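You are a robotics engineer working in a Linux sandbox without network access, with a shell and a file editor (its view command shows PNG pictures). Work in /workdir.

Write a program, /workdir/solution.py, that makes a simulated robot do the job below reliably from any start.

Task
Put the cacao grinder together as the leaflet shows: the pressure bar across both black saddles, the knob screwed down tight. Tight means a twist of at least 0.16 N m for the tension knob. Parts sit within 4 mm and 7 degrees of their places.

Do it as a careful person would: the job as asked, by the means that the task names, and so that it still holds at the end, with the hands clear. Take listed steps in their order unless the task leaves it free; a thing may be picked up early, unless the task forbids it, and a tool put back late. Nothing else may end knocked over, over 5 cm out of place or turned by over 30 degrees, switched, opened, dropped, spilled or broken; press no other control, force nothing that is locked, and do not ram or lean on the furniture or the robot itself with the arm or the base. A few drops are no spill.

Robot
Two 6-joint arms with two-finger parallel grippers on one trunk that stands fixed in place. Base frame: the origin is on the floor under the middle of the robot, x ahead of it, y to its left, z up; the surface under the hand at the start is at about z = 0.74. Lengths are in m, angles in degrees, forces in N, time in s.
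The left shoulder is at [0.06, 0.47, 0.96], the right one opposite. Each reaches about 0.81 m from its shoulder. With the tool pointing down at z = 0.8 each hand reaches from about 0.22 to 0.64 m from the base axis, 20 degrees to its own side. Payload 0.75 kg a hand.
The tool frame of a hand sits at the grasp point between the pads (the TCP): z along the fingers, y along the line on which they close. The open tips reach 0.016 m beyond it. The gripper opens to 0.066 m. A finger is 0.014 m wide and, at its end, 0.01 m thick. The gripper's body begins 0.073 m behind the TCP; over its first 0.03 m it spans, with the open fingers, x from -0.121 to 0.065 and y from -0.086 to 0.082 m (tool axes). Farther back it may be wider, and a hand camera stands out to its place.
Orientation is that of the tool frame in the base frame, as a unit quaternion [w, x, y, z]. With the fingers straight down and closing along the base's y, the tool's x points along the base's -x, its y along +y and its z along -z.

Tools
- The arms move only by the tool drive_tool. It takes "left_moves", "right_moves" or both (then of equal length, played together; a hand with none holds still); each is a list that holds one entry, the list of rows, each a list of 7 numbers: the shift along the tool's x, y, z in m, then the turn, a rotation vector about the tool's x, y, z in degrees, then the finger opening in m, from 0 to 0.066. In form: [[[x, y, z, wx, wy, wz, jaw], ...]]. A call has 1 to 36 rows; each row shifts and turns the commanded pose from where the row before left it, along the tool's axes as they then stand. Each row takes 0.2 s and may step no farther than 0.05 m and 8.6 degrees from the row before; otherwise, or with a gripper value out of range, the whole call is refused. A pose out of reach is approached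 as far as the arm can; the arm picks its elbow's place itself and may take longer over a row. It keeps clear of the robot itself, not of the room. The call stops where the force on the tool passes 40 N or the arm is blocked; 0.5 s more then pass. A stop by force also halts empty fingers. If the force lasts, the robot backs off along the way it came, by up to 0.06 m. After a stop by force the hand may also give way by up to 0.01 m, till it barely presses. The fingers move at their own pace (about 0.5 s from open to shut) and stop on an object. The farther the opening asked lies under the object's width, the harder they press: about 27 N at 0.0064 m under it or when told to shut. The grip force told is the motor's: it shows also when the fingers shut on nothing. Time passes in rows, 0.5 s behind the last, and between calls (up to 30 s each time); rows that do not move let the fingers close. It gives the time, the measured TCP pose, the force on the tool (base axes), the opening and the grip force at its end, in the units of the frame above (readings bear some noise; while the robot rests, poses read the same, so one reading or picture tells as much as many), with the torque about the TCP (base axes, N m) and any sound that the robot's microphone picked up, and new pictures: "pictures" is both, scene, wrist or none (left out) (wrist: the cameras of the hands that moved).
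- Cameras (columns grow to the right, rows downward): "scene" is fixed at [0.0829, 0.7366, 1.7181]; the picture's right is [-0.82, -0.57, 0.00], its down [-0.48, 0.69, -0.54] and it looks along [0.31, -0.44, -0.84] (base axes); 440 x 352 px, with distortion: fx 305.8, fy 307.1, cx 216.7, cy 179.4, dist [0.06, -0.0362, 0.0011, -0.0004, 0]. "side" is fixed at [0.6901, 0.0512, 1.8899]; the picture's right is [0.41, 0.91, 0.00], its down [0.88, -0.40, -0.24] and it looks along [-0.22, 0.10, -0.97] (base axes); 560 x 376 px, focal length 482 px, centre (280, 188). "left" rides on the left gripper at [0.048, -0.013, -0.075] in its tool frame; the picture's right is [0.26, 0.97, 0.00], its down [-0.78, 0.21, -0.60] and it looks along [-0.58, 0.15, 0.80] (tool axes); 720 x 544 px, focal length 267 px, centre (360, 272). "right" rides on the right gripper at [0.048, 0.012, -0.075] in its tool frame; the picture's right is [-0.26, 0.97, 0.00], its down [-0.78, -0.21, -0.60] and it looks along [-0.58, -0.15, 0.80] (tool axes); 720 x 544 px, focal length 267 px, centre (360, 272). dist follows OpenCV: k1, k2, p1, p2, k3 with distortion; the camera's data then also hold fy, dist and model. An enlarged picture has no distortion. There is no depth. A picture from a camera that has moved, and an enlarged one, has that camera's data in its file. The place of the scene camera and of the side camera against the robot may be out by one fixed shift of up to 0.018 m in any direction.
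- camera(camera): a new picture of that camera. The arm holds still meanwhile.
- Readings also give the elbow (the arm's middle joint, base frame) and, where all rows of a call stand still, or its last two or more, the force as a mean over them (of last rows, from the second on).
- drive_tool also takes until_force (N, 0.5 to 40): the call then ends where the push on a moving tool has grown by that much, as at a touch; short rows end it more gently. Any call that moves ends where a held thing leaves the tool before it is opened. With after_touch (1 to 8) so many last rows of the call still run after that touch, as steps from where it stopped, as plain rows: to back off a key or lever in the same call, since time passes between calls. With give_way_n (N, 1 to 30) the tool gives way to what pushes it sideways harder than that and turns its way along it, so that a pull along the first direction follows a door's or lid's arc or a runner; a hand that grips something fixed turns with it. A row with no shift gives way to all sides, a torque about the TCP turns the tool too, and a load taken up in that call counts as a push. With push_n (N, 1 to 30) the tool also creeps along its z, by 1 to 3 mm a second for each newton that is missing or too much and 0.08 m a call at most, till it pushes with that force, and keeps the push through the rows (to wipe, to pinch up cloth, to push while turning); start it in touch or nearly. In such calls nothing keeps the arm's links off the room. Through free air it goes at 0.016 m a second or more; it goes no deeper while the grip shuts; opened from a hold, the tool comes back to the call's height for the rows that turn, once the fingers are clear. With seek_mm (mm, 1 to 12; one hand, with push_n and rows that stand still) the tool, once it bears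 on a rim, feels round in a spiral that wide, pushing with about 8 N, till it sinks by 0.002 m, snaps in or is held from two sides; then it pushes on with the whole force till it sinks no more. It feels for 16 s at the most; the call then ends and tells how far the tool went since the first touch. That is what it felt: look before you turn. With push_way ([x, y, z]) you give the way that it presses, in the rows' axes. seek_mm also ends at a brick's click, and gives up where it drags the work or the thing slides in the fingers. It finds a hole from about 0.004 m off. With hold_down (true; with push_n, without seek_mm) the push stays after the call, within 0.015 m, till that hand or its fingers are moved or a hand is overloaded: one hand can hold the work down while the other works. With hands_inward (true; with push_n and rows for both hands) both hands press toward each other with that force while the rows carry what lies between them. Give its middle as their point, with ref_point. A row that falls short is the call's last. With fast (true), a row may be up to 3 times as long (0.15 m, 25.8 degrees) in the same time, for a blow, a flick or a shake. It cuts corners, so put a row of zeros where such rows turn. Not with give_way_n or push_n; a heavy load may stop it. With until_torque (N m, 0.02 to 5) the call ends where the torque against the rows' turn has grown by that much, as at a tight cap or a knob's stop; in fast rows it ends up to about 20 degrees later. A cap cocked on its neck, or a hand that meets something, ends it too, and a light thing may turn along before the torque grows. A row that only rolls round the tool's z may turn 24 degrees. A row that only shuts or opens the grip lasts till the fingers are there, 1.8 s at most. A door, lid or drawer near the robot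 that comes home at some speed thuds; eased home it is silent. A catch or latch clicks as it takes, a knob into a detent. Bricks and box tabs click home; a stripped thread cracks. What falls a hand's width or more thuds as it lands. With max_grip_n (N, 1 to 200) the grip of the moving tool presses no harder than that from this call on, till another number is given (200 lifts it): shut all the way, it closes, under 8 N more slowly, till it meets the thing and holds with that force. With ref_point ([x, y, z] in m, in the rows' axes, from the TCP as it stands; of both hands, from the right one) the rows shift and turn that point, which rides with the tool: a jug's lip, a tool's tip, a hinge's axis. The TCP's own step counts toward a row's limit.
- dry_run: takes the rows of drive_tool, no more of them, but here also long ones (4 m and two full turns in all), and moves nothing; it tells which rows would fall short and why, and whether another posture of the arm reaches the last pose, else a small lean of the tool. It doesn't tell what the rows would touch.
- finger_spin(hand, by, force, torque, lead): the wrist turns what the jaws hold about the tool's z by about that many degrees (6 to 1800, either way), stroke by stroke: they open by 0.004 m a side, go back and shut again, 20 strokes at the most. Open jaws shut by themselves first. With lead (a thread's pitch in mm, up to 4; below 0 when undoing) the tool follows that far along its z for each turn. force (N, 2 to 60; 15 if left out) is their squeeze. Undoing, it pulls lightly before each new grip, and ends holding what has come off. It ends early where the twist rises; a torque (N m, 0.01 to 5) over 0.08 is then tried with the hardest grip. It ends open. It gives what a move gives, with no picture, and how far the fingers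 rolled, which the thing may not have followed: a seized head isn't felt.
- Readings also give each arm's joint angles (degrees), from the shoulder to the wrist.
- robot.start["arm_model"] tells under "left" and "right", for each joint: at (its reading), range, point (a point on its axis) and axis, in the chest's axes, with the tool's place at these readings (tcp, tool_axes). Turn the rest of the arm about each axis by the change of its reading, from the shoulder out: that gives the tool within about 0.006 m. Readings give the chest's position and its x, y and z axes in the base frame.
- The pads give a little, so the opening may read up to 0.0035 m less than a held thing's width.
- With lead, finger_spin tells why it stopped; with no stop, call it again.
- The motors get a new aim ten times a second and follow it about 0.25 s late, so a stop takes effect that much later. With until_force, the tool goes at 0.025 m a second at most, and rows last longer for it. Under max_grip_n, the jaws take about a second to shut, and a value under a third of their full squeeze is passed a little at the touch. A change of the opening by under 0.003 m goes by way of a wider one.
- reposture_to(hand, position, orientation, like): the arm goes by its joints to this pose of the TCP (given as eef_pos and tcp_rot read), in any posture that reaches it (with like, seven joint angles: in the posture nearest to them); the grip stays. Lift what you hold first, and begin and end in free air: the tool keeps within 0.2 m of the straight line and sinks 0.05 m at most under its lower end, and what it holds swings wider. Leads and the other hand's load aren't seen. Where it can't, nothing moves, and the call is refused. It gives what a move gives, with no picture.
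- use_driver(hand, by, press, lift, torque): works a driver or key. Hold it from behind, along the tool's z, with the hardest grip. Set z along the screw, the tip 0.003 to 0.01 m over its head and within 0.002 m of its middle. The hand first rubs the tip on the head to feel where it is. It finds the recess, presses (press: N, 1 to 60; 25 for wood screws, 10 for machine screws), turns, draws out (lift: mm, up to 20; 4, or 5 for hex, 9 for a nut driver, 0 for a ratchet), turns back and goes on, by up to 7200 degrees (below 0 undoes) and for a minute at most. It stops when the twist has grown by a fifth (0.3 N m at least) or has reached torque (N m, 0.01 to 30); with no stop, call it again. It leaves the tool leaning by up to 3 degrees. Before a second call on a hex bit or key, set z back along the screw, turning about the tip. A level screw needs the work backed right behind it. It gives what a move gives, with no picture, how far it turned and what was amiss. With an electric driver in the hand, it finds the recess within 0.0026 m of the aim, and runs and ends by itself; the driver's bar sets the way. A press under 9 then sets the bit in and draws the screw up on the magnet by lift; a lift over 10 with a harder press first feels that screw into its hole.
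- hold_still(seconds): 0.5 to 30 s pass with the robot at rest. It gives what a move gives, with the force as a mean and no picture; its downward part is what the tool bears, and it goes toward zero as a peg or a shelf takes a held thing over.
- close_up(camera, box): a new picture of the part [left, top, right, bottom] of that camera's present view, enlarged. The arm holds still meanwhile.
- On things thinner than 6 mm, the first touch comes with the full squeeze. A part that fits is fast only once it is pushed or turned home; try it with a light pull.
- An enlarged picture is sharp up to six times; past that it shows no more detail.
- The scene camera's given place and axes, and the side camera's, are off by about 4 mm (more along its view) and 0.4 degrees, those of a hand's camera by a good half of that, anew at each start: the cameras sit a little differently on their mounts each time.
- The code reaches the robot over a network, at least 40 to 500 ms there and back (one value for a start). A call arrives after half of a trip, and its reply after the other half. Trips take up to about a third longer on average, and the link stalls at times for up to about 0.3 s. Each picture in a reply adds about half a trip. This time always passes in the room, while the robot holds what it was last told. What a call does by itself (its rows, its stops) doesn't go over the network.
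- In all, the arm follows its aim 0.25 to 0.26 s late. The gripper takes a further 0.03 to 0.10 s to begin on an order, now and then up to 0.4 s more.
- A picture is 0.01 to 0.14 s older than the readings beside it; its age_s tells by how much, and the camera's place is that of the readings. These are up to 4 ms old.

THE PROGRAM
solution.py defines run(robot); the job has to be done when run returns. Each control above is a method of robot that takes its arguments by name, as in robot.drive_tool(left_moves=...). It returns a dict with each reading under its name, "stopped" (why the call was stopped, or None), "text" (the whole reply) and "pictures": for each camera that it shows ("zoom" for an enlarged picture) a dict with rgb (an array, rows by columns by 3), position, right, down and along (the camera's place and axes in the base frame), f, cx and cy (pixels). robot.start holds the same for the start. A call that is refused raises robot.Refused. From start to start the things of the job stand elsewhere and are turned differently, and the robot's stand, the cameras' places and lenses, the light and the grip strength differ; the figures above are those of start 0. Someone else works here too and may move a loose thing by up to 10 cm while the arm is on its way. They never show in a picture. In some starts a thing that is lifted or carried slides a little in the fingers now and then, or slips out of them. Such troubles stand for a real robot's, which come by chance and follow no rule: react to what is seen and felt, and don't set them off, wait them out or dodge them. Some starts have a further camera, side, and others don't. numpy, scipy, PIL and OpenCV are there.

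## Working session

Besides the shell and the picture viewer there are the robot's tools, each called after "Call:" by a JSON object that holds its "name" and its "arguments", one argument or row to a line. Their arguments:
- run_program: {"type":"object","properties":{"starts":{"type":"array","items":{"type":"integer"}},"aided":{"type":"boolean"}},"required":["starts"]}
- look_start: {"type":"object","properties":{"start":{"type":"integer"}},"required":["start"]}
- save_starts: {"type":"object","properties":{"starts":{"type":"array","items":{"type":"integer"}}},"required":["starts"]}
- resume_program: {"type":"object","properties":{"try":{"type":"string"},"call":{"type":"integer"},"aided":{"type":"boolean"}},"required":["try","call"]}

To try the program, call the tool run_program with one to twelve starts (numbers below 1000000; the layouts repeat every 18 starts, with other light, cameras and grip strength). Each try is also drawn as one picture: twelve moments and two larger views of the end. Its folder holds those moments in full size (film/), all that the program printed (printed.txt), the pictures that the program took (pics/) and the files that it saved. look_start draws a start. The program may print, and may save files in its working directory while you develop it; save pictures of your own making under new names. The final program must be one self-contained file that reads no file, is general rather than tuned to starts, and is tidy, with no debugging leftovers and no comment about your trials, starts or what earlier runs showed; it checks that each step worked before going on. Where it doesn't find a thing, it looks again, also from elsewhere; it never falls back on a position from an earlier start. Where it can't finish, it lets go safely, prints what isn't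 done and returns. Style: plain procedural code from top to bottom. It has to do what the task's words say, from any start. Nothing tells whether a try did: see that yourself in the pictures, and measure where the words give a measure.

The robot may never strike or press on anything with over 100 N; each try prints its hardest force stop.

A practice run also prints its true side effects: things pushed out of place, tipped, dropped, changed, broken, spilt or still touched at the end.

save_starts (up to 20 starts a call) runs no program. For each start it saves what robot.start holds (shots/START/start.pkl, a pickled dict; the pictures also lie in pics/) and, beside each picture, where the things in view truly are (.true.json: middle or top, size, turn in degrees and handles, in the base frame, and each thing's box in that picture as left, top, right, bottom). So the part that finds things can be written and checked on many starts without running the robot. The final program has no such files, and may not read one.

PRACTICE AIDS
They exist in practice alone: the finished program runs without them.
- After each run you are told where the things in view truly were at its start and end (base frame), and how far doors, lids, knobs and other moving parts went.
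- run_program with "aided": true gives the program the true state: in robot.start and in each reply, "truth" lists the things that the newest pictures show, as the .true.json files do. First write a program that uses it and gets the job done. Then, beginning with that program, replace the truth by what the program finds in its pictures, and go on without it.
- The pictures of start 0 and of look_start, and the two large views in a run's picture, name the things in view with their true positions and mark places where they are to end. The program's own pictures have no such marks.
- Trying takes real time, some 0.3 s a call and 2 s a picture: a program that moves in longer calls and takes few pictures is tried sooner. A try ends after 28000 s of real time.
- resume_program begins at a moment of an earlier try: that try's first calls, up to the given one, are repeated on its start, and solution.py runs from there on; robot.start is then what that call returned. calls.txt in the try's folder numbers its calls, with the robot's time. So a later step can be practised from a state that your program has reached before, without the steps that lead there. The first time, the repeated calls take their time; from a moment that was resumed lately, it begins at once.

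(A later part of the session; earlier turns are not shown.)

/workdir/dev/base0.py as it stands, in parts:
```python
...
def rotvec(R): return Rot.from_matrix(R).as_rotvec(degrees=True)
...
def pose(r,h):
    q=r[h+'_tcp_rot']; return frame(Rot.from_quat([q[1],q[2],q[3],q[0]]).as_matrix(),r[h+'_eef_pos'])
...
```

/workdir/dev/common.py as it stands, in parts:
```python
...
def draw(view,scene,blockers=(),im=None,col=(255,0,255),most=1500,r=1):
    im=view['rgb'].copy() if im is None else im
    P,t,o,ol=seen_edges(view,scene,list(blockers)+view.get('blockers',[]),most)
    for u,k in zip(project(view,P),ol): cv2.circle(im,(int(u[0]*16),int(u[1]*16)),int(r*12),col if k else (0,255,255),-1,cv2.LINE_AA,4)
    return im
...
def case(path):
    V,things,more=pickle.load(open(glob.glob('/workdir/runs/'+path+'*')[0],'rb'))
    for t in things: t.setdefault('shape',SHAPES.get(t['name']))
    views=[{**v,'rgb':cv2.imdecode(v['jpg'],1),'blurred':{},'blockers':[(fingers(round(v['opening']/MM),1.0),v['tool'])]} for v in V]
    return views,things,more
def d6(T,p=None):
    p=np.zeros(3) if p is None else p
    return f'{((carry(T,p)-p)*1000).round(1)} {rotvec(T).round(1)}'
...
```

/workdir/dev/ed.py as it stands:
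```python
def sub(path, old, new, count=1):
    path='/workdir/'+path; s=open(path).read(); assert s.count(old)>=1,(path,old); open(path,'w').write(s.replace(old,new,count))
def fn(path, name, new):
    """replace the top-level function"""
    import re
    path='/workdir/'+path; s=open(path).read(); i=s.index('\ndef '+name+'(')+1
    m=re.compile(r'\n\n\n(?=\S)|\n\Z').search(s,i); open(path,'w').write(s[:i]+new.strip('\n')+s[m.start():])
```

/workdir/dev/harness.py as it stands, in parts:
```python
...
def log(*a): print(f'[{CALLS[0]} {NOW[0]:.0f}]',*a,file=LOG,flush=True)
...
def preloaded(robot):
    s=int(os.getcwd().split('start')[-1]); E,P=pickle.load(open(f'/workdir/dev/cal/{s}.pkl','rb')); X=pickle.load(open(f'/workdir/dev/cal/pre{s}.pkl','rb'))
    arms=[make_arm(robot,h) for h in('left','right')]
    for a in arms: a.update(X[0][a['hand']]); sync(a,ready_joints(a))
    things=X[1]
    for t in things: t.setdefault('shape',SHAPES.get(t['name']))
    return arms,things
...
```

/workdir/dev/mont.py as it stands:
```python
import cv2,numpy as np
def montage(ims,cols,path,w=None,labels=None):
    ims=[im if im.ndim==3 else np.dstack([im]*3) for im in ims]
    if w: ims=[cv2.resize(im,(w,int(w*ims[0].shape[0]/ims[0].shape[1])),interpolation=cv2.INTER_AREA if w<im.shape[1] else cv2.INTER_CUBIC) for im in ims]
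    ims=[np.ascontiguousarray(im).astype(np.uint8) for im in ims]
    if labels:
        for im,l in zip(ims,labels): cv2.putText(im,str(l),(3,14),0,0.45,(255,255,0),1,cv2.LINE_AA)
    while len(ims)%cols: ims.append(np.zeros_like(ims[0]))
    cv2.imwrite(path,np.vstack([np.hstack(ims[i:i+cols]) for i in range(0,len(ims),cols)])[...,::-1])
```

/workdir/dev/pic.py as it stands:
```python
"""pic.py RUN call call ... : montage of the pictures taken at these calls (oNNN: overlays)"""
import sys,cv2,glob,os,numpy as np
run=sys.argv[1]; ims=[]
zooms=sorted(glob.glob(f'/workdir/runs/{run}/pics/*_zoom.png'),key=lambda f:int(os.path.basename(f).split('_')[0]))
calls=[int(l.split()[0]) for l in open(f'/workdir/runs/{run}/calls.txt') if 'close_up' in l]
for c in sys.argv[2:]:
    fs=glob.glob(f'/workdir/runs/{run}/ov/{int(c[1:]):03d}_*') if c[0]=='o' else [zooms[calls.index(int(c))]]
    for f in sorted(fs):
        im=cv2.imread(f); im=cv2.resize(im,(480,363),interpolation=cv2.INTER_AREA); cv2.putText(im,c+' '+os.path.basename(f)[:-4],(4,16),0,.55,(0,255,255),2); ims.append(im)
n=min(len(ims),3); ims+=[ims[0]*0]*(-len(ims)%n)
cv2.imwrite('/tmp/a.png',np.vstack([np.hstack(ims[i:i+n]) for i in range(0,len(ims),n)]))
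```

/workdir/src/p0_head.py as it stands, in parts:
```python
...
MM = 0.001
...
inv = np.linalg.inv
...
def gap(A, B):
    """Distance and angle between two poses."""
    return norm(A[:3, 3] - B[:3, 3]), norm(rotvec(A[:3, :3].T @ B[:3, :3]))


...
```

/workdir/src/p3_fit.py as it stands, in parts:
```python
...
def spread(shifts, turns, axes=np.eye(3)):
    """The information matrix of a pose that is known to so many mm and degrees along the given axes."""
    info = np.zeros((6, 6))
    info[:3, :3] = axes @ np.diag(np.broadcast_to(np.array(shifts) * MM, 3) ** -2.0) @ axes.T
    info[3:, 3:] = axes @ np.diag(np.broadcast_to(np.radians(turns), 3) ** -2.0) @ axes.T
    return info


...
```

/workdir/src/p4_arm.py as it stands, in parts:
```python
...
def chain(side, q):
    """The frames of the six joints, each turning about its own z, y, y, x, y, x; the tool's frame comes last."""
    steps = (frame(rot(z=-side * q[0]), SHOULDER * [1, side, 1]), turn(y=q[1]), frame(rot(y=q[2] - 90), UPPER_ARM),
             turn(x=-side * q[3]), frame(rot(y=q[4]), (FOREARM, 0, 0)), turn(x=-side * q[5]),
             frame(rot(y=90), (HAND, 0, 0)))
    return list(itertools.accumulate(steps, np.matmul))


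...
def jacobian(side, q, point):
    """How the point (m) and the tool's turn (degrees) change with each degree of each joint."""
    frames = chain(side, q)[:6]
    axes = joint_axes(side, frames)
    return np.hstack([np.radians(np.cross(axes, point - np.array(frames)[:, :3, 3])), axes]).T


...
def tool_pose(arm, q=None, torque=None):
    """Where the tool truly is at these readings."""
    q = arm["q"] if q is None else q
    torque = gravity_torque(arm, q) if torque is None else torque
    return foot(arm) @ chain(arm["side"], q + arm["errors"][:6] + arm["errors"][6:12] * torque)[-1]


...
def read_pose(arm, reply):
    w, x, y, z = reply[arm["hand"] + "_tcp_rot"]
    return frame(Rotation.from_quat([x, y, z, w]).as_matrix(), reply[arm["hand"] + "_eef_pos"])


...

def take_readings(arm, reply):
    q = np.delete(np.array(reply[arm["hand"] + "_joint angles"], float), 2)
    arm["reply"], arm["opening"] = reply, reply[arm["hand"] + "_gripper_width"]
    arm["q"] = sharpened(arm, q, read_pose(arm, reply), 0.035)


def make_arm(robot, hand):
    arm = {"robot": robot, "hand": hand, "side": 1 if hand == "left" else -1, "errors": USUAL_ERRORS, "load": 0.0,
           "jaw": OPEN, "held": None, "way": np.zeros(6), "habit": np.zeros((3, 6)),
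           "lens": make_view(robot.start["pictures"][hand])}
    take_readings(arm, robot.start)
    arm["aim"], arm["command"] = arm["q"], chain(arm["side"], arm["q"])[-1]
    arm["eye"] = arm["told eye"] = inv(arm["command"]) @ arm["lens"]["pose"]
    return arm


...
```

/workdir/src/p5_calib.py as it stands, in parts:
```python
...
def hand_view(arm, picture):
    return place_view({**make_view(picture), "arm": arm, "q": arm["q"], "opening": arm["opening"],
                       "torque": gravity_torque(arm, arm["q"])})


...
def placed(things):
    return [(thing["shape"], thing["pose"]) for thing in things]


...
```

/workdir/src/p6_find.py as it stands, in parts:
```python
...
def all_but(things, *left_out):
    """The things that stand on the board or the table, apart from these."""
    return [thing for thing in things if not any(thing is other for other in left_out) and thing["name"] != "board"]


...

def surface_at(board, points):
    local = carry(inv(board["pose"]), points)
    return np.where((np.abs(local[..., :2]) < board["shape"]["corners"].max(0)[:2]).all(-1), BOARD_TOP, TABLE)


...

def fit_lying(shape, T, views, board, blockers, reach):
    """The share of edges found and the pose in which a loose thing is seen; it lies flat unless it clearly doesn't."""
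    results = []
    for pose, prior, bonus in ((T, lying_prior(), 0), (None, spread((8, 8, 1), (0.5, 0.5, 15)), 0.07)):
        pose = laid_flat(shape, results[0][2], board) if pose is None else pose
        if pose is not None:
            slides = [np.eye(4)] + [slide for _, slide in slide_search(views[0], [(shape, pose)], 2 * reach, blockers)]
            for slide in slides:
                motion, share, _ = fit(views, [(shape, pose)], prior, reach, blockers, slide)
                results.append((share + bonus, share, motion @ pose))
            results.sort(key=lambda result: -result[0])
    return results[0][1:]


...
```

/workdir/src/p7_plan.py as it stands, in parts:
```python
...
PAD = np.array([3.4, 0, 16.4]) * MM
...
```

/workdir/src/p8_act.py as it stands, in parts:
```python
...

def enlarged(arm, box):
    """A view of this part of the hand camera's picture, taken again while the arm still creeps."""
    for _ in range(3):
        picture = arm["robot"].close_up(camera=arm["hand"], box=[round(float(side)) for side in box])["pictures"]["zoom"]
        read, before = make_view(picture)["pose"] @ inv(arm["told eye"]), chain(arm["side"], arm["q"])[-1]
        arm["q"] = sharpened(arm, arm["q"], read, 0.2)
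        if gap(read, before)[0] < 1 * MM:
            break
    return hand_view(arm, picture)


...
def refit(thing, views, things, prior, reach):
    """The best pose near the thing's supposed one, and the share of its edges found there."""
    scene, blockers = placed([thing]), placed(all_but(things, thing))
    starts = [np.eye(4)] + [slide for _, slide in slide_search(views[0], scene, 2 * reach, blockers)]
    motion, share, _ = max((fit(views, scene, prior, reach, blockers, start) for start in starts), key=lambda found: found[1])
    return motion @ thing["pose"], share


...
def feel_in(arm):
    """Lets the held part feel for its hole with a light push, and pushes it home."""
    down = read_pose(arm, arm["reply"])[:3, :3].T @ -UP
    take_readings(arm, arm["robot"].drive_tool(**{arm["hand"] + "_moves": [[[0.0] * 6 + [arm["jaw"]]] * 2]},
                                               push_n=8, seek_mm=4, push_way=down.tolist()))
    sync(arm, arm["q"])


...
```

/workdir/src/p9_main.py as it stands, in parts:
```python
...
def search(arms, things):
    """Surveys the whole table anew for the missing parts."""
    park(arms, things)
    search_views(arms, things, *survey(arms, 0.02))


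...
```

```bash
cd /workdir && cat > /tmp/e.py <<'EOF'
import sys; sys.path.insert(0,'/workdir/dev')
from ed import *
fn('src/p8_act.py','enlarged','''def enlarged(arm, box):
    """A view of this part of the hand camera's picture, taken again while the arm still creeps."""
    for _ in range(3):
        before = tool_pose(arm)
        picture = arm["robot"].close_up(camera=arm["hand"], box=[round(float(side)) for side in box])["pictures"]["zoom"]
        take_readings(arm, arm["robot"].hold_still(seconds=0.5))
        if gap(tool_pose(arm), before)[0] < 0.7 * MM:
            break
    return hand_view(arm, picture)
''')
fn('src/p4_arm.py','sharpened','@@')
sub('src/p4_arm.py','@@\n\n\n','')
fn('src/p4_arm.py','take_readings','''def take_readings(arm, reply):
    """Keeps the reply, and its joint angles made finer by its reading of the tool's pose."""
    q, read = np.delete(np.array(reply[arm["hand"] + "_joint angles"], float), 2), read_pose(arm, reply)
    reckoned = chain(arm["side"], q)[-1]
    miss = np.r_[read[:3, 3] - reckoned[:3, 3], rotvec(read @ inv(reckoned))]
    weight = np.repeat([1 / (0.1 * MM), 1 / 0.04], 3)
    slopes = np.vstack([jacobian(arm["side"], q, read[:3, 3]) * weight[:, None], np.eye(6) / 0.035])
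    arm["reply"], arm["opening"] = reply, reply[arm["hand"] + "_gripper_width"]
    arm["q"] = q + np.linalg.lstsq(slopes, np.r_[miss * weight, np.zeros(6)], rcond=None)[0]
''')
sub('src/p4_arm.py','arm["eye"] = arm["told eye"] = ','arm["eye"] = ')
EOF
python /tmp/e.py; sed -n 1,210p src/p3_fit.py | sed -n 20,210p; grep -n "def has_its_colour" -B2 -A16 src/p6_find.py; grep -n "^LOOKS" -A8 src/p6_find.py;  grep -n "def enough" -A5 src/p6_find.py
```

```text
    flat = (np.asarray(pixels, float) - view["centre"]) / view["f"]
    return np.concatenate([flat, np.ones(flat.shape[:-1] + (1,))], -1) @ view["pose"][:3, :3].T


def in_picture(view, pixels, margin=3):
    height, width = view["rgb"].shape[:2]
    return ((pixels >= margin) & (pixels < [width - margin, height - margin])).all(-1)


def blurred(view, sigma):
    """The logarithm of the picture, so that an edge counts the same in light and shade."""
    if sigma not in view["blurred"]:
        view["blurred"][sigma] = cv2.GaussianBlur(np.log(view["rgb"].astype(np.float32) + 14), (0, 0), sigma)
    return view["blurred"][sigma]


def sample(image, pixels):
    pixels = pixels.astype(np.float32)
    return cv2.remap(image, pixels[..., 0], pixels[..., 1], cv2.INTER_LINEAR, borderMode=cv2.BORDER_REPLICATE)


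def in_the_way(scene, eye, points):
    """The placed shapes that come near enough to the lines of sight to hide some of the points."""
    if not len(scene) or not len(points):
        return []
    target = (points.min(0) + points.max(0)) / 2 - eye
    middles = np.array([T[:3, :3] @ shape["middle"] + T[:3, 3] for shape, T in scene]) - eye
    along = np.clip(middles @ target / (target @ target), 0, 1)
    room = norm(middles - along[:, None] * target, axis=1) - norm(np.ptp(points, axis=0)) / 2
    return [(shape, T) for (shape, T), free in zip(scene, room) if free < shape["reach"]]


def seen_edges(view, scene, blockers=(), most=400):
    """The scene's edge samples that the view shows: points, tangents, outward ways, and which are outlines."""
    eye, rows = view["pose"][:3, 3], []
    for shape, T in scene:
        edges = shape["edges"]
        sight = unit(carry(inv(T), eye) - edges[:, :3])
        front1, front2 = (sight * edges[:, 6:9]).sum(1) > 0, (sight * edges[:, 9:12]).sum(1) > 0
        keep = (front1 != front2) | (front1 & front2 & (edges[:, 13] == 0))
        keep &= in_picture(view, project(view, carry(T, edges[:, :3])), 5)
        edges, sight, outline = edges[keep], sight[keep], (front1 != front2)[keep]
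        n1, n2, bevel = edges[:, 6:9], edges[:, 9:12], edges[:, 12:13]
        across = np.cross(edges[:, 3:6], sight)
        weight = norm(across, axis=1) * edges[:, 14]
        across = unit(across) * np.sign((across * (n1 + n2)).sum(1))[:, None]
        outward = np.where(outline[:, None], across, unit(n1 + n2))
        points = edges[:, :3] + bevel * (outward - (n1 + n2) / (1 + (n1 * n2).sum(1))[:, None])
        rows.append(np.column_stack([carry(T, points), edges[:, 3:6] @ T[:3, :3].T, outward @ T[:3, :3].T, outline,
                                     weight / norm(carry(T, points) - eye, axis=1) * shape.get("weight", 1),
                                     carry(T, edges[:, :3] + 0.3 * MM * unit(n1 + n2))]))
    rows = np.vstack(rows)
    for limit, things in ((3 * most, list(scene) + list(blockers)), (most, ())):
        if len(rows) > limit:
            total = np.cumsum(rows[:, 10])
            rows = rows[np.unique(np.searchsorted(total, (np.arange(limit) + 0.5) / limit * total[-1]))]
            rows[:, 10] = 1
        for shape, T in in_the_way(things, eye, rows[:, 11:]):
            rows = rows[first_hit(shape, T, eye, rows[:, 11:] - eye) > 1]
    return rows[:, :3], rows[:, 3:6], rows[:, 6:9], rows[:, 9] > 0


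def image_normals(view, points, tangents):
    pixels = project(view, points)
    along = unit(project(view, points + 1e-4 * tangents) - pixels)
    return pixels, np.stack([-along[:, 1], along[:, 0]], 1)


def find_edges(view, pixels, normals, reach):
    """The three clearest edges within reach pixels of each point along its normal: offsets and strengths.

    An edge counts only if one of its sides is smooth, which rules out the speckles of stone."""
    stride = 1 if reach < 12 else 2 if reach < 30 else 4
    image = blurred(view, 0.8 * stride)
    steps = np.arange(-int(reach / stride) - 9, int(reach / stride) + 10) * stride
    line = pixels[:, None] + steps[:, None] * normals[:, None]
    along = np.stack([normals[:, 1], -normals[:, 0]], 1)[:, None] * (1.5 + stride)
    strips = np.stack([sample(image, line + k * along) for k in (-1, 0, 1)])
    slopes = strips[:, :, 2:] - strips[:, :, :-2]
    mean = slopes.mean(0)
    strength = np.sqrt((mean ** 2).mean(2)) - 0.7 * np.sqrt(((slopes - mean) ** 2).mean((0, 3)))
    unrest = cv2.blur(np.sqrt((slopes ** 2).mean((0, 3))), (5, 1))
    left, mid, right = strength[:, 7:-9], strength[:, 8:-8], strength[:, 9:-7]
    peak = np.maximum(mid - 0.9 * np.minimum(unrest[:, 2:-14], unrest[:, 14:-2]), 0)
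    peak *= (mid >= left) & (mid > right) & in_picture(view, line[:, 9:-9], 1)
    offsets = steps[9:-9] + stride * np.clip(0.5 * (left - right) / np.minimum(left - 2 * mid + right, -1e-9), -1, 1)
    best = np.argsort(-peak, 1)[:, :3]
    peak = np.take_along_axis(peak, best, 1)
    return np.take_along_axis(offsets, best, 1), peak ** 2 / (peak ** 2 + 0.055 ** 2)


def nudge(step, pivot):
    """The motion for a small step (shift, then rotation vector in radians) about the pivot."""
    R = rot(*np.degrees(step[3:]))
    return frame(R, pivot + step[:3] - R @ pivot)


def spread(shifts, turns, axes=np.eye(3)):
    """The information matrix of a pose that is known to so many mm and degrees along the given axes."""
    info = np.zeros((6, 6))
    info[:3, :3] = axes @ np.diag(np.broadcast_to(np.array(shifts) * MM, 3) ** -2.0) @ axes.T
    info[3:, 3:] = axes @ np.diag(np.broadcast_to(np.radians(turns), 3) ** -2.0) @ axes.T
    return info


def edge_slopes(view, points, normals, pivot):
    """How each point moves along its image normal with a small step of the scene about the pivot."""
    R, eye = view["pose"][:3, :3], view["pose"][:3, 3]
    local = (points - eye) @ R
    pull = np.column_stack([normals, -(normals * local[:, :2]).sum(1) / local[:, 2]]) * (view["f"] / local[:, 2:]) @ R.T
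    return np.hstack([pull, np.cross(points - pivot, pull)])


def fit(views, scene, prior, reach, blockers=(), start=None, pivot=None, most=400):
    """Moves the scene as one body until its edges lie on the pictures' edges.

    reach is how far off (m) an edge may be at first. Gives the motion, the share of edges found and the
    information matrix of the result about the pivot."""
    motion = np.eye(4) if start is None else start
    pivot = carry(scene[0][1], scene[0][0]["middle"]) if pivot is None else pivot
    pixel = min(norm(pivot - view["pose"][:3, 3]) / view["f"] for view in views)
    reach, share, info = max(reach / pixel, 4.0), 0.0, prior
    while True:
        found = []
        for view in views:
            placed = [(shape, motion @ T) for shape, T in scene]
            points, tangents, _, _ = seen_edges(view, placed, list(blockers) + view.get("blockers", []), most)
            if len(points) >= 8:
                pixels, normals = image_normals(view, points, tangents)
                offsets, strengths = find_edges(view, pixels, normals, reach)
                targets = (pixels * normals).sum(1)[:, None] + offsets
                found.append((view, carry(inv(motion), points), normals, targets, strengths))
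        if not found:
            return motion, 0.0, prior
        for width in np.maximum(reach * np.array([0.5, 0.4, 0.3, 0.22, 0.16]), 0.9):
            centre = carry(motion, pivot)
            info = prior.copy()
            pull = -prior @ np.r_[centre - pivot, np.radians(rotvec(motion))]
            support = []
            for view, points, normals, targets, strengths in found:
                points = carry(motion, points)
                miss = targets - (project(view, points) * normals).sum(1)[:, None]
                weights = strengths * np.exp(-0.5 * (miss / width) ** 2)
                weights *= 0.12 / width ** 2 / (weights.sum(1, keepdims=True) + 0.3)
                slopes = edge_slopes(view, points, normals, centre)
                info += slopes.T @ (slopes * weights.sum(1, keepdims=True))
                pull += slopes.T @ (weights * miss).sum(1)
                support.append((strengths * np.exp(-0.5 * (miss / max(1.3, 0.25 * MM / pixel)) ** 2)).max(1))
            motion = nudge(np.linalg.solve(info, pull), centre) @ motion
            share = np.concatenate(support).mean()
        if reach <= 4:
            return motion, share, info
        reach = max(reach * 0.42, 4.0)


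def edge_maps(view, scale):
    """For eight directions, how clearly the shrunken picture has an edge across that direction."""
    if ("maps", scale) not in view["blurred"]:
        small = cv2.resize(blurred(view, 0.8), None, fx=1 / scale, fy=1 / scale, interpolation=cv2.INTER_AREA)
        gx, gy = cv2.Sobel(small, -1, 1, 0) / 4, cv2.Sobel(small, -1, 0, 1) / 4
        xx, xy, yy = (cv2.GaussianBlur(product.mean(2), (0, 0), 0.8) for product in (gx * gx, gx * gy, gy * gy))
        total, angles = xx + yy, np.arange(8) * np.pi / 4
        maps = [((xx - yy) * np.cos(a) + 2 * xy * np.sin(a)) / (total + 0.08 ** 2) for a in angles]
        maps = np.maximum(np.array(maps, np.float32), 0) ** 2
        view["blurred"]["maps", scale] = np.pad(maps, ((0, 0), (60, 62), (60, 62)), constant_values=0.1)
    return view["blurred"]["maps", scale]


def slide_search(view, scene, reach, blockers=(), count=1):
    """Slides the scene's edges over the picture by up to reach (m). Gives the best (score, motion) pairs."""
    points, tangents, _, _ = seen_edges(view, scene, list(blockers) + view.get("blockers", []), 250)
    if len(points) < 8:
        return []
    pixels, normals = image_normals(view, points, tangents)
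    middle = points.mean(0)
    depth = carry(inv(view["pose"]), middle)[2]
    scale = int(np.clip(np.ptp(pixels, axis=0).max() / 70, 1, 6))
    span = int(min(reach / depth * view["f"] / scale + 1, 60))
    maps = edge_maps(view, scale)[:, 60 - span:, 60 - span:]
    cells = np.round((pixels + 0.5) / scale - 0.5).astype(int)
    ways = np.round(np.arctan2(normals[:, 1], normals[:, 0]) / (np.pi / 8)).astype(int) % 8
    score = np.zeros((2 * span + 1, 2 * span + 1), np.float32)
    for way, (x, y) in zip(ways.tolist(), cells.tolist()):
        score += maps[way, y:y + 2 * span + 1, x:x + 2 * span + 1]
    score /= len(cells)
    ys, xs = np.nonzero(score >= cv2.dilate(score, np.ones((5, 5))))
    results = []
    for i in np.argsort(-score[ys, xs])[:count]:
        slide = np.array([xs[i] - span, ys[i] - span, 0]) * scale * depth / view["f"]
        results.append((score[ys[i], xs[i]], frame(p=view["pose"][:3, :3] @ slide)))
    return results
342-
343-
344:def has_its_colour(thing, views, others, margin=0.0):
345-    look, (low, high, _) = look_of(thing, views, others), LOOKS[thing["name"]]
346-    grainy = look[3] > 0.06 - margin
347-    return (look[:3] + margin > low).all() and (look[:3] - margin < high).all() and (grainy or thing["name"] not in GRAINY)
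348-
349-
350-def try_kind(name, spot, views, board, things):
351-    """The thing of this kind that lies at the spot, if one fits there in shape and colour; else None."""
352-    share, T = identify(name, spot, 0.006 + SHAPES[name]["reach"], views, board, things)
353-    thing = {**make_thing(name, T), "share": share}
354-    if share < min(enough(thing), 0.38):
355-        return None
356-    put_at(thing, T, board)
357-    views = clear_views(views, middle(thing), 0.6 * thing["shape"]["reach"], things, 3)
358-    return thing if has_its_colour(thing, views, things) and covered(spot, [thing], 0.012) else None
359-
360-
283:LOOKS = {
284-    "scraper": ((-1.2, -3, 3.5), (0.5, -0.9, 10), 2), "seat": ((-1.2, 1.1, 3.5), (0.6, 3.5, 11), 2),
285-    "bar": ((-0.1, -0.6, -1.4), (1.5, 0.5, 0.9), 1), "ring": ((0.1, -0.5, -1.2), (1.5, 0.6, 1), 1),
286-    "knob": ((-2, -0.5, -1.2), (-0.25, 0.4, 0.5), 1), "saddle": ((-2, -0.5, -1.2), (-0.2, 0.4, 0.5), 2),
287-    "runner": ((-1, -0.4, -0.7), (0.15, 0.35, 0.7), 2), "spring": ((-0.9, -0.3, -0.7), (0.3, 0.6, 0.7), 1),
288-}
289-WOOD = (-0.5, -0.4, 1.6), (0.6, 0.9, 5)
290-GRAINY = {"runner": 0.25, "spring": 0.15}  # stone and coils look grainy, and show fewer of their edges by this share
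291-
396:def enough(thing):
397-    """The share of its edges that must be found for a thing to count as seen."""
398-    return {"runner": 0.25, "spring": 0.3, "bar": 0.34}.get(thing["name"], 0.42)
399-
400-
401-def overlap(thing, other):
```

```bash
cd /workdir && cat > dev/h1.py <<'EOF'
import re,glob,numpy as np,collections
N=collections.Counter(); 
for f in sorted(glob.glob('/workdir/runs/03[6-9]*/log.txt')+glob.glob('/workdir/runs/04*/log.txt')):
    sh=[]
    for l in open(f):
        m=re.search(r'PLAN (\w+) \w+ \S+ (\w+) tilt (\S+) (\S+) w (\d+)',l)
        if m: p=m.groups()
        m=re.search(r'refit \w+ .* (\S+)$',l)
        if m: sh.append(float(m.group(1)))
        elif 'hold change' in l:
            m=re.search(r'\[(\d+) .*axes\) \[([^\]]*)\] \[([^\]]*)\] (\w+)',l); r=np.array(m.group(3).split(),float); N[p[0]]+=1
            if (abs(r[1])>6 or m.group(4)=='False') and p[0] not in ('runner',): print(f.split('/')[3],m.group(1),*p,m.group(2),'|',m.group(3),m.group(4),sh)
            sh=[]
        else: sh=[]
print(N)
EOF
python dev/h1.py | cut -c1-190
```

```text
038_start19 610 bar final -30 -30 22 -3.4  0.6 -2.  | -2.3 32.8  1.1 True [0.25, 0.28, 0.26, 0.24, 0.52, 0.21, 0.61]
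038_start26 483 scraper relay -58 -58 57 0. 0. 0. |  0. -0.  0. False [0.25, 0.25, 0.32, 0.16, 0.1, 0.15, 0.05, 0.05]
038_start29 483 seat final 8 7 26 -1.7  0.  -5.2 |  -0.7 -16.1  -0.3 True [0.75]
038_start29 487 seat final 8 7 26 -2.1  0.1  0.8 | -0.2 -8.8 -0.1 True [0.84]
039_start34 751 seat final 8 7 26  0. -0.  0. |  0.  0. -0. False [0.22, 0.22, 0.16, 0.18, 0.24, 0.23, 0.24, 0.18]
039_start34 755 seat final 8 7 26  0. -0.  0. |  0.  0. -0. False [0.11, 0.12, 0.16, 0.09, 0.19, 0.13, 0.15, 0.13]
040_start32 571 scraper final -42 45 14 -0.4  0.7  0.7 |  0.4 11.   0.9 True [0.49, 0.48, 0.6, 0.43, 0.55, 0.39, 0.43, 0.33]
040_start32 623 scraper final 7 7 42 -2.5 -0.1  2.  |  -0.1 -23.   -0.4 True [0.55, 0.55, 0.43, 0.62, 0.44, 0.69]
040_start37 647 scraper relay 25 11 42 -0.  0. -0. | 0. 0. 0. False [0.19, 0.19, 0.38, 0.12, 0.19, 0.29, 0.2, 0.3]
040_start46 870 knob final 0 0 37  0.  0. -0. | -0. -0. -0. False [0.34, 0.4, 0.35, 0.37, 0.18, 0.39, 0.17, 0.48]
040_start46 875 knob final 0 0 37  2.1 -0.1 -6.7 |   0.3 -11.9  -0.1 True [0.36, 0.36, 0.3, 0.59, 0.17, 0.5, 0.19, 0.4]
040_start46 904 knob final 0 0 37  0.8 -0.3 -3.7 |  -0.  -12.   -1.6 True [0.39, 0.38, 0.35, 0.5, 0.14, 0.47, 0.21, 0.47]
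Counter({'runner': 113, 'scraper': 86, 'saddle': 67, 'seat': 56, 'cradle': 34, 'bar': 27, 'ring': 26, 'drum': 24, 'knob': 24, 'spring': 21})
```

```bash
cd /workdir && cat > dev/h2.py <<'EOF'
from common import *
ims=[]
for c in sys.argv[1:]:
    views,things,more=case(c); x=things[more['index']]; v=views[0]; tool=v['tool']; x['pose']=tool@more['hold']
    prior=spread((2,0.4,2),(1.5,1.5 if x['name']=='knob' else 5,1.5),tool[:3,:3])
    pose,share=refit(x,views,things,prior,2.5*MM); print(c,d6(inv(tool)@pose@inv(more['hold']),PAD),round(share,2),round(v['f']),v['rgb'].shape)
    im=draw(v,[(x['shape'],pose)],placed(all_but(things,x)),most=400,r=1.6); ims.append(im)
cv2.imwrite('/tmp/a.png',np.vstack([np.hstack(ims[i:i+2]) for i in range(0,len(ims),2)])[...,::-1])
EOF
cd dev; python h2.py 040_start32/cases/571_hold 040_start32/cases/623_hold 040_start46/cases/870_hold 040_start46/cases/904_hold
```

```text
040_start32/cases/571_hold [ 0.3  0.9 -1.1] [ 0.8 -1.2  0.6] 0.49 839 (544, 720, 3)
040_start32/cases/623_hold [ 2.2  0.2 -0.5] [ 0.5  0.5 -0.5] 0.55 1037 (544, 720, 3)
040_start46/cases/870_hold [-0.7 -0.  -2.5] [0.3 0.4 0.3] 0.34 839 (544, 720, 3)
040_start46/cases/904_hold [ 1.3  0.4 -3.3] [ 0.1 -0.5 -0.1] 0.39 839 (544, 720, 3)
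```

View /tmp/a.png

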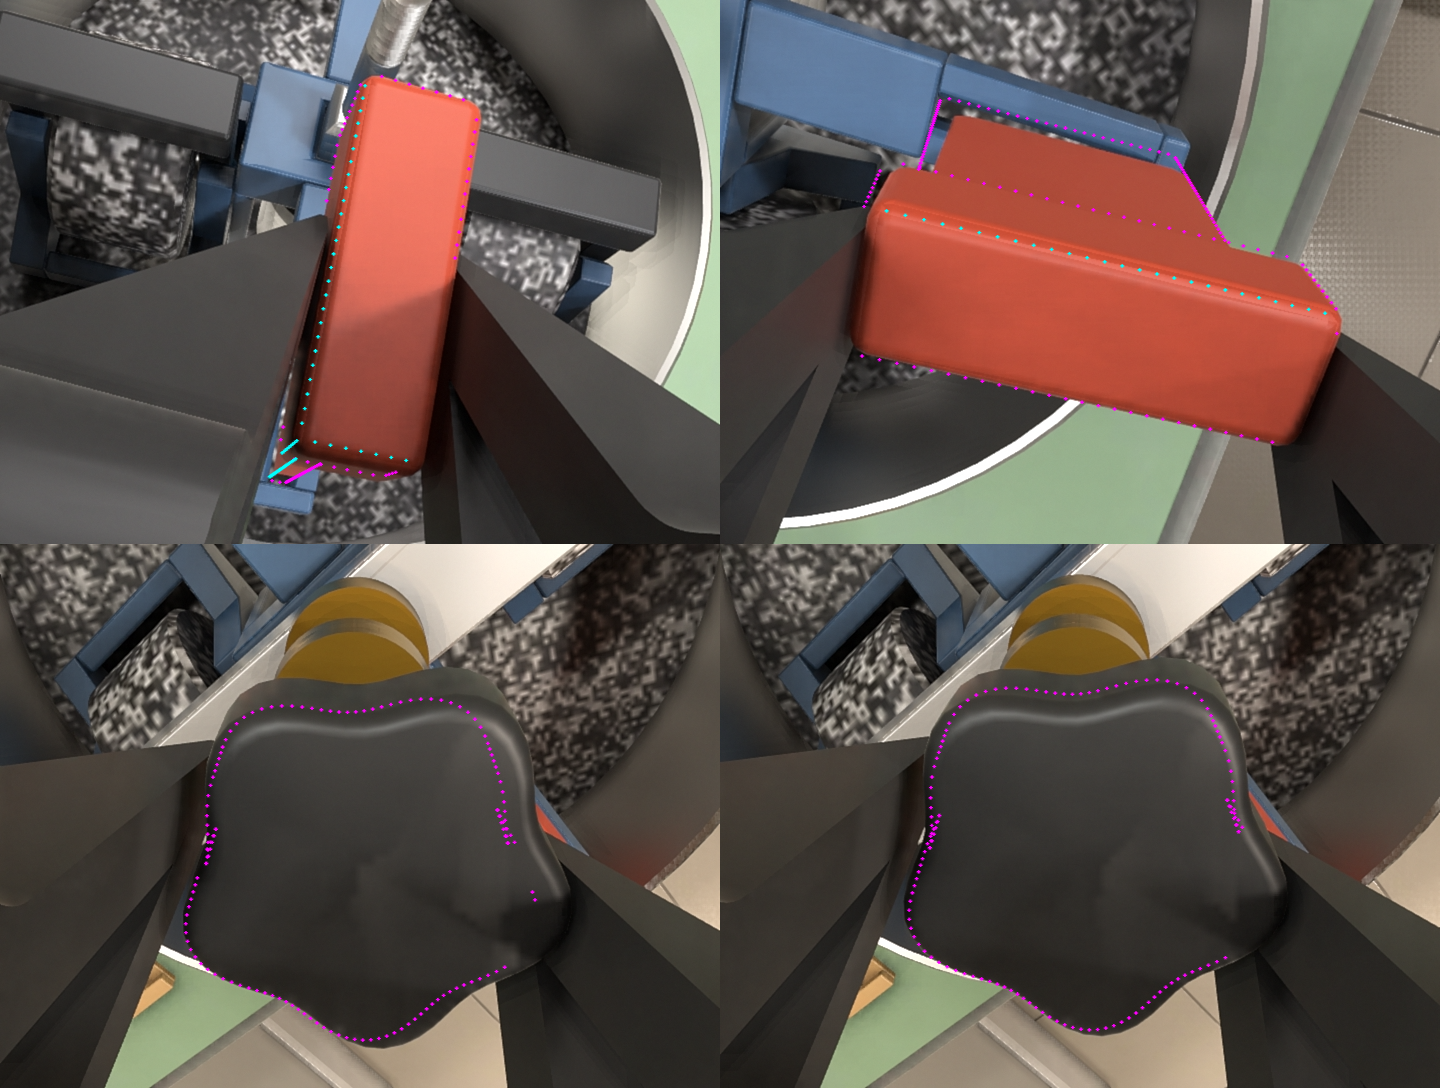

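```bash
cd /workdir && awk '{n=substr($1,2)+0} n>=847 && n<=935' runs/040_start46/log.txt | grep -v "refit\|order moved\|vert z" | cut -c1-170 | head -50; cat src/p5_calib.py | sed -n 1,60p
```

```text
[847 1432]   lying knob [0.2 0.1 0. ] [0.  0.  0.3] vs flat [-0.2 -0.   0. ] [ 0.  0. -0.] 0.8
[847 1432] DONE knob   [327, -14, 766, 0, -54.0]
[847 1432] PLAN knob left 0.2 final tilt 0 0 w 37 from [331. -13. 766.] to [428. 149. 975.] cpu 342
[849 1440]   travel right True [ 2.   0.7 -0.5] [-0.2 -0.1  0.2] q [  0. -22. 104.  -0.  97.   0.]
[851 1448]   travel left True [ 0.1  0.8 -1.3] [-0.1 -0.1 -0.2] q [  61.   48.   58.    0.   74. -100.]
[853 1448]   crept [-1.3  2.  -0.3]
[853 1448]   lying knob [-3.1  0.8 -8.1] [ 2.1 -2.4 -1.1] vs flat [ 0. -0. -0.] [-0.  0.  0.] 0.57
[855 1452]   settle [0.7 0.8 0.4] -> [0.7 0.8 0.4] [-0.1  0.1  0.2] 0
[862 1460]   settle [1.2 0.5 1.2] -> [-0.  -1.3  0.6] [-0.6 -0.1 -0.2] 6
[864 1463]   jaw 0  [(35.8, 7.3), (35.1, 31.4)]
[865 1466]  pick None
[868 1478]   travel left True [-0.9 -1.3  0. ] [-0.  -0.1 -0.2] q [ 42.  26.  65.   0.  90. 167.]
[870 1478]   crept [0.6 2.4 0.1]
[870 1478]   hold change (tool axes) [ 0.  0. -0.] [-0. -0. -0.] False
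[870 1478]  over askew in the hand
[870 1478] LAY DOWN
[873 1492]   travel left True [-1.1  2.2 -5.4] [ 0.3  0.1 -0.1] q [  61.   52.   60.    1.   68. -100.]
[875 1492]   crept [-1.2  1.8  0.1]
[875 1492]   hold change (tool axes) [ 2.1 -0.1 -6.7] [  0.3 -11.9  -0.1] True
[875 1492]  over None
[878 1499]   lower [ 0.8  0.9  0.4  0.2 -0.   0. ] F [-0.7, 1.9, 6.5]
[879 1501]   jaw 46.0 46.1 0.0
[881 1504]   jaw 66.0 66.1 0.0
[883 1504]   crept [-1.2  1.8 -0. ]
[883 1504]   lying knob [ 3.6  3.9 -0. ] [ 0.  -0.   0.4] vs flat [-0.1 -0.2  0. ] [-0. -0. -0.] 0.94
[883 1504] TROUBLE knob askew in the hand  [331, -12, 766, 0, -53.0]
[883 1504] PLAN knob left 0.2 final tilt 0 0 w 37 from [335.  -9. 766.] to [428. 149. 975.] cpu 348
[885 1508]   travel left True [-0.7 -0.4  2.8] [-0.1 -0.2 -0.1] q [ 61.  47.  58.   0.  74. -99.]
[887 1508]   crept [-1.   1.8 -0. ]
[887 1508]   lying knob [-2.7 -0.7 -6.4] [ 5.1 -1.1 -2. ] vs flat [0. 0. 0.] [0. 0. 0.] 0.58
[889 1511]   settle [-0.1  1.   0.3] -> [-0.1  1.   0.3] [-0.   0.3  0.3] 0
[896 1519]   settle [-0.6  1.   1. ] -> [ 0.2 -1.   0.9] [-0.5 -0.3 -0. ] 6
[898 1522]   jaw 0  [(36.4, 4.0), (35.2, 32.6)]
[899 1525]  pick None
[902 1537]   travel left True [-0.2 -0.7  2.9] [-0.1 -0.2 -0.1] q [ 42.  25.  64.   0.  90. 167.]
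[904 1537]   crept [ 0.3  2.3 -0.1]
[904 1537]   hold change (tool axes) [ 0.8 -0.3 -3.7] [ -0.  -12.   -1.6] True
[905 1537]   carrier base [0.2 0.9 0.3] [-0.  0.  0.] True
[905 1537]  over None
[908 1546]   settle [-1.3 -0.3 -0.8] -> [ 0.  -0.6 -0.6] [-0.1 -0.   0.2] 1
[909 1548]   lower [ 0.7 -0.6 -0.2  0.1  0.   0. ] F [2.5, -1.7, 6.2]
[912 1560]   stroke 0 -300 True T [0.56, 0.39, 0.07] F [11.2, -13.1, 3.4] q6 -126 at [  1.8  -5.7 217.4] tilt 12
[915 1563]  THREAD True
[916 1565]   jaw 46.0 46.1 0.1
[918 1568]   jaw 66.0 65.9 0.1
[921 1579]   travel left True [-0.9 -0.5  0.7] [-0.2 -0.2 -0.1] q [ 42.  26.  63.   0.  91. 169.]
[923 1579]   crept [0.3 2.4 0.1]
[925 1583]   settle [-0.6 -0.7  1.3] -> [-0.4 -0.4 -0.8] [ 0.2  0.2 -0.2] 1
[925 1583]  knob truly [425, 146, 974, 0, -67.0]
[926 1584]   jaw 0 36.5 33.2


# ---------------------------------------------------------------- looking, and calibrating the arms by what they see
# A thing is a dict with its name, shape and pose. A sighting is a thing's pose in a view's camera frame.

TABLE, BOARD_TOP = 0.740, 0.754


@functools.cache
def fingers(opening, grown):
    return model(*finger(1, opening, grown), *finger(-1, opening, grown))


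def place_view(view):
    """Sets the pose of a hand camera's view from its arm's calibration."""
    view["tool"] = tool_pose(view["arm"], view["q"], view["torque"])
    view["pose"] = view["tool"] @ camera_mount(view["arm"])
    view["blockers"] = [(fingers(round(view["opening"] / MM), 1.0), view["tool"])]
    return view


def hand_view(arm, picture):
    return place_view({**make_view(picture), "arm": arm, "q": arm["q"], "opening": arm["opening"],
                       "torque": gravity_torque(arm, arm["q"])})


def find_fingers(arm, views):
    """Corrects the camera's place in the hand by where the dark fingers stand in these pictures of one zoom."""
    shape = fingers(round(views[0]["opening"] / MM, 1), 0.0)
    tips = {**shape, "edges": shape["edges"][shape["edges"][:, 2] > -0.03]}
    bright = {**views[0], "rgb": np.sort([view["rgb"] for view in views], axis=0)[-2], "pose": arm["eye"],
              "blockers": [], "blurred": {}}
    start = slide_search(bright, [(tips, np.eye(4))], 6 * MM)[0][1]
    motion, share, _ = fit([bright], [(tips, np.eye(4))], spread(4, 0.1), 3 * MM, start=start, pivot=np.zeros(3))
    if share > 0.5:
        arm["eye"] = shift(*-motion[:3, 3]) @ arm["eye"]


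def middle(thing):
    return carry(thing["pose"], thing["shape"]["middle"])


def placed(things):
    return [(thing["shape"], thing["pose"]) for thing in things]


def both_axes(R):
    return np.kron(np.eye(2), R[:3, :3])


def leverage(T, point):
    """How a small step of the frame T, along its own axes, shifts and turns a point that rides with it."""
    slopes = both_axes(T)
    slopes[:3, 3:] = np.cross(T[:3, :3].T, point - T[:3, 3]).T
    return slopes


def sighting(view, thing, others, reach):
    """Finds the thing in the view, up to reach (m) from where it is expected; None if it doesn't show well."""
    scene, blockers = placed([thing]), placed(other for other in others if other is not thing)
```

```bash
cd /workdir && grep -n "^def \|^[A-Z_]* = " src/p6_find.py | tr '\n' ';' | cut -c1-2500; echo; python - <<'EOF'
import re
s=open('/workdir/src/p6_find.py').read()
for n in ('surface_at','resting','fit_lying','put_at'):
    i=s.index('\ndef '+n+'(')+1; print(s[i:s.index('\n\n\n',i)]); print()
EOF
python dev/pic.py 040_start46 o847 o853 o883
```

```text
5:CELL = 3 * MM;6:GRID = np.stack(np.meshgrid(np.arange(0.2, 0.85, CELL), np.arange(-0.5, 0.95, CELL), indexing="ij"), -1);7:TONES = np.float32([[1 / 3, -0.5, 1], [1 / 3, 1, 0], [1 / 3, -0.5, -1]]);10:RESTS = {;24:def make_thing(name, pose):;28:def named(things, *names):;32:def all_but(things, *left_out):;37:def forget_pictures(views, keep=6):;44:def surface_at(board, points):;49:def resting(shape, R, spot, surface):;55:def upright(T, height):;59:def shows(view, points, things=()):;68:def tones(view, pixels):;73:def from_above(view, height, things=()):;82:def smooth(image, sigma):;86:def mean_from_above(views, height, things=()):;95:def balance_colours(arm, views):;104:def rough_spots(views):;122:def find_board(views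, things):;134:def map_big_things(arms, wide, sharp):;157:def stand_out(views, board, things):;175:def clear_views(views, point, radius, things, count):;190:def look_of(thing, views, others):;206:def stone_blackened(view, point):;220:def lying_prior():;225:def laid_flat(shape, T, board):;233:def fit_lying(shape, T, views, board, blockers, reach):;247:def put_at(thing, T, board):;254:def identify(name, spot, reach, views, board, others):;283:LOOKS = {;289:WOOD = (-0.5, -0.4, 1.6), (0.6, 0.9, 5);290:GRAINY = {"runner": 0.25, "spring": 0.15}  # stone and coils look grainy, and show fewer of their edges by this share;293:def find_fixtures(wide, views, things):;308:def find_leaflet(odd, board):;321:def promising_spots(odd, height, board, things):;330:def covered(spot, things, margin=4 * MM):;335:def kinds_by_colour(spot, views, things):;344:def has_its_colour(thing, views, others, margin=0.0):;350:def try_kind(name, spot, views, board, things):;361:def missing(things):;365:def find_parts(wide, views, things):;391:def doubt(thing):;396:def enough(thing):;401:def overlap(thing, other):;409:def face_front(base, views, things):;

def surface_at(board, points):
    local = carry(inv(board["pose"]), points)
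    return np.where((np.abs(local[..., :2]) < board["shape"]["corners"].max(0)[:2]).all(-1), BOARD_TOP, TABLE)

def resting(shape, R, spot, surface):
    """The pose in which the shape, turned by R, lies on the surface with its middle over the spot."""
    centre = R @ shape["middle"]
    return frame(R, (spot[0] - centre[0], spot[1] - centre[1], surface - (shape["corners"] @ R[2]).min()))

def fit_lying(shape, T, views, board, blockers, reach):
    """The share of edges found and the pose in which a loose thing is seen; it lies flat unless it clearly doesn't."""
    results = []
    for pose, prior, bonus in ((T, lying_prior(), 0), (None, spread((8, 8, 1), (0.5, 0.5, 15)), 0.07)):
        pose = laid_flat(shape, results[0][2], board) if pose is None else pose
        if pose is not None:
            slides = [np.eye(4)] + [slide for _, slide in slide_search(views[0], [(shape, pose)], 2 * reach, blockers)]
            for slide in slides:
                motion, share, _ = fit(views, [(shape, pose)], prior, reach, blockers, slide)
                results.append((share + bonus, share, motion @ pose))
            results.sort(key=lambda result: -result[0])
    return results[0][1:]

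def put_at(thing, T, board):
    """Sets the thing's pose, exactly on its surface if it lies on one."""
    flat = laid_flat(thing["shape"], T, board)
    askew = 10 if thing["name"] == "runner" else 4.5
    thing["pose"] = flat if flat is not None and gap(flat, T)[1] < askew else T
```

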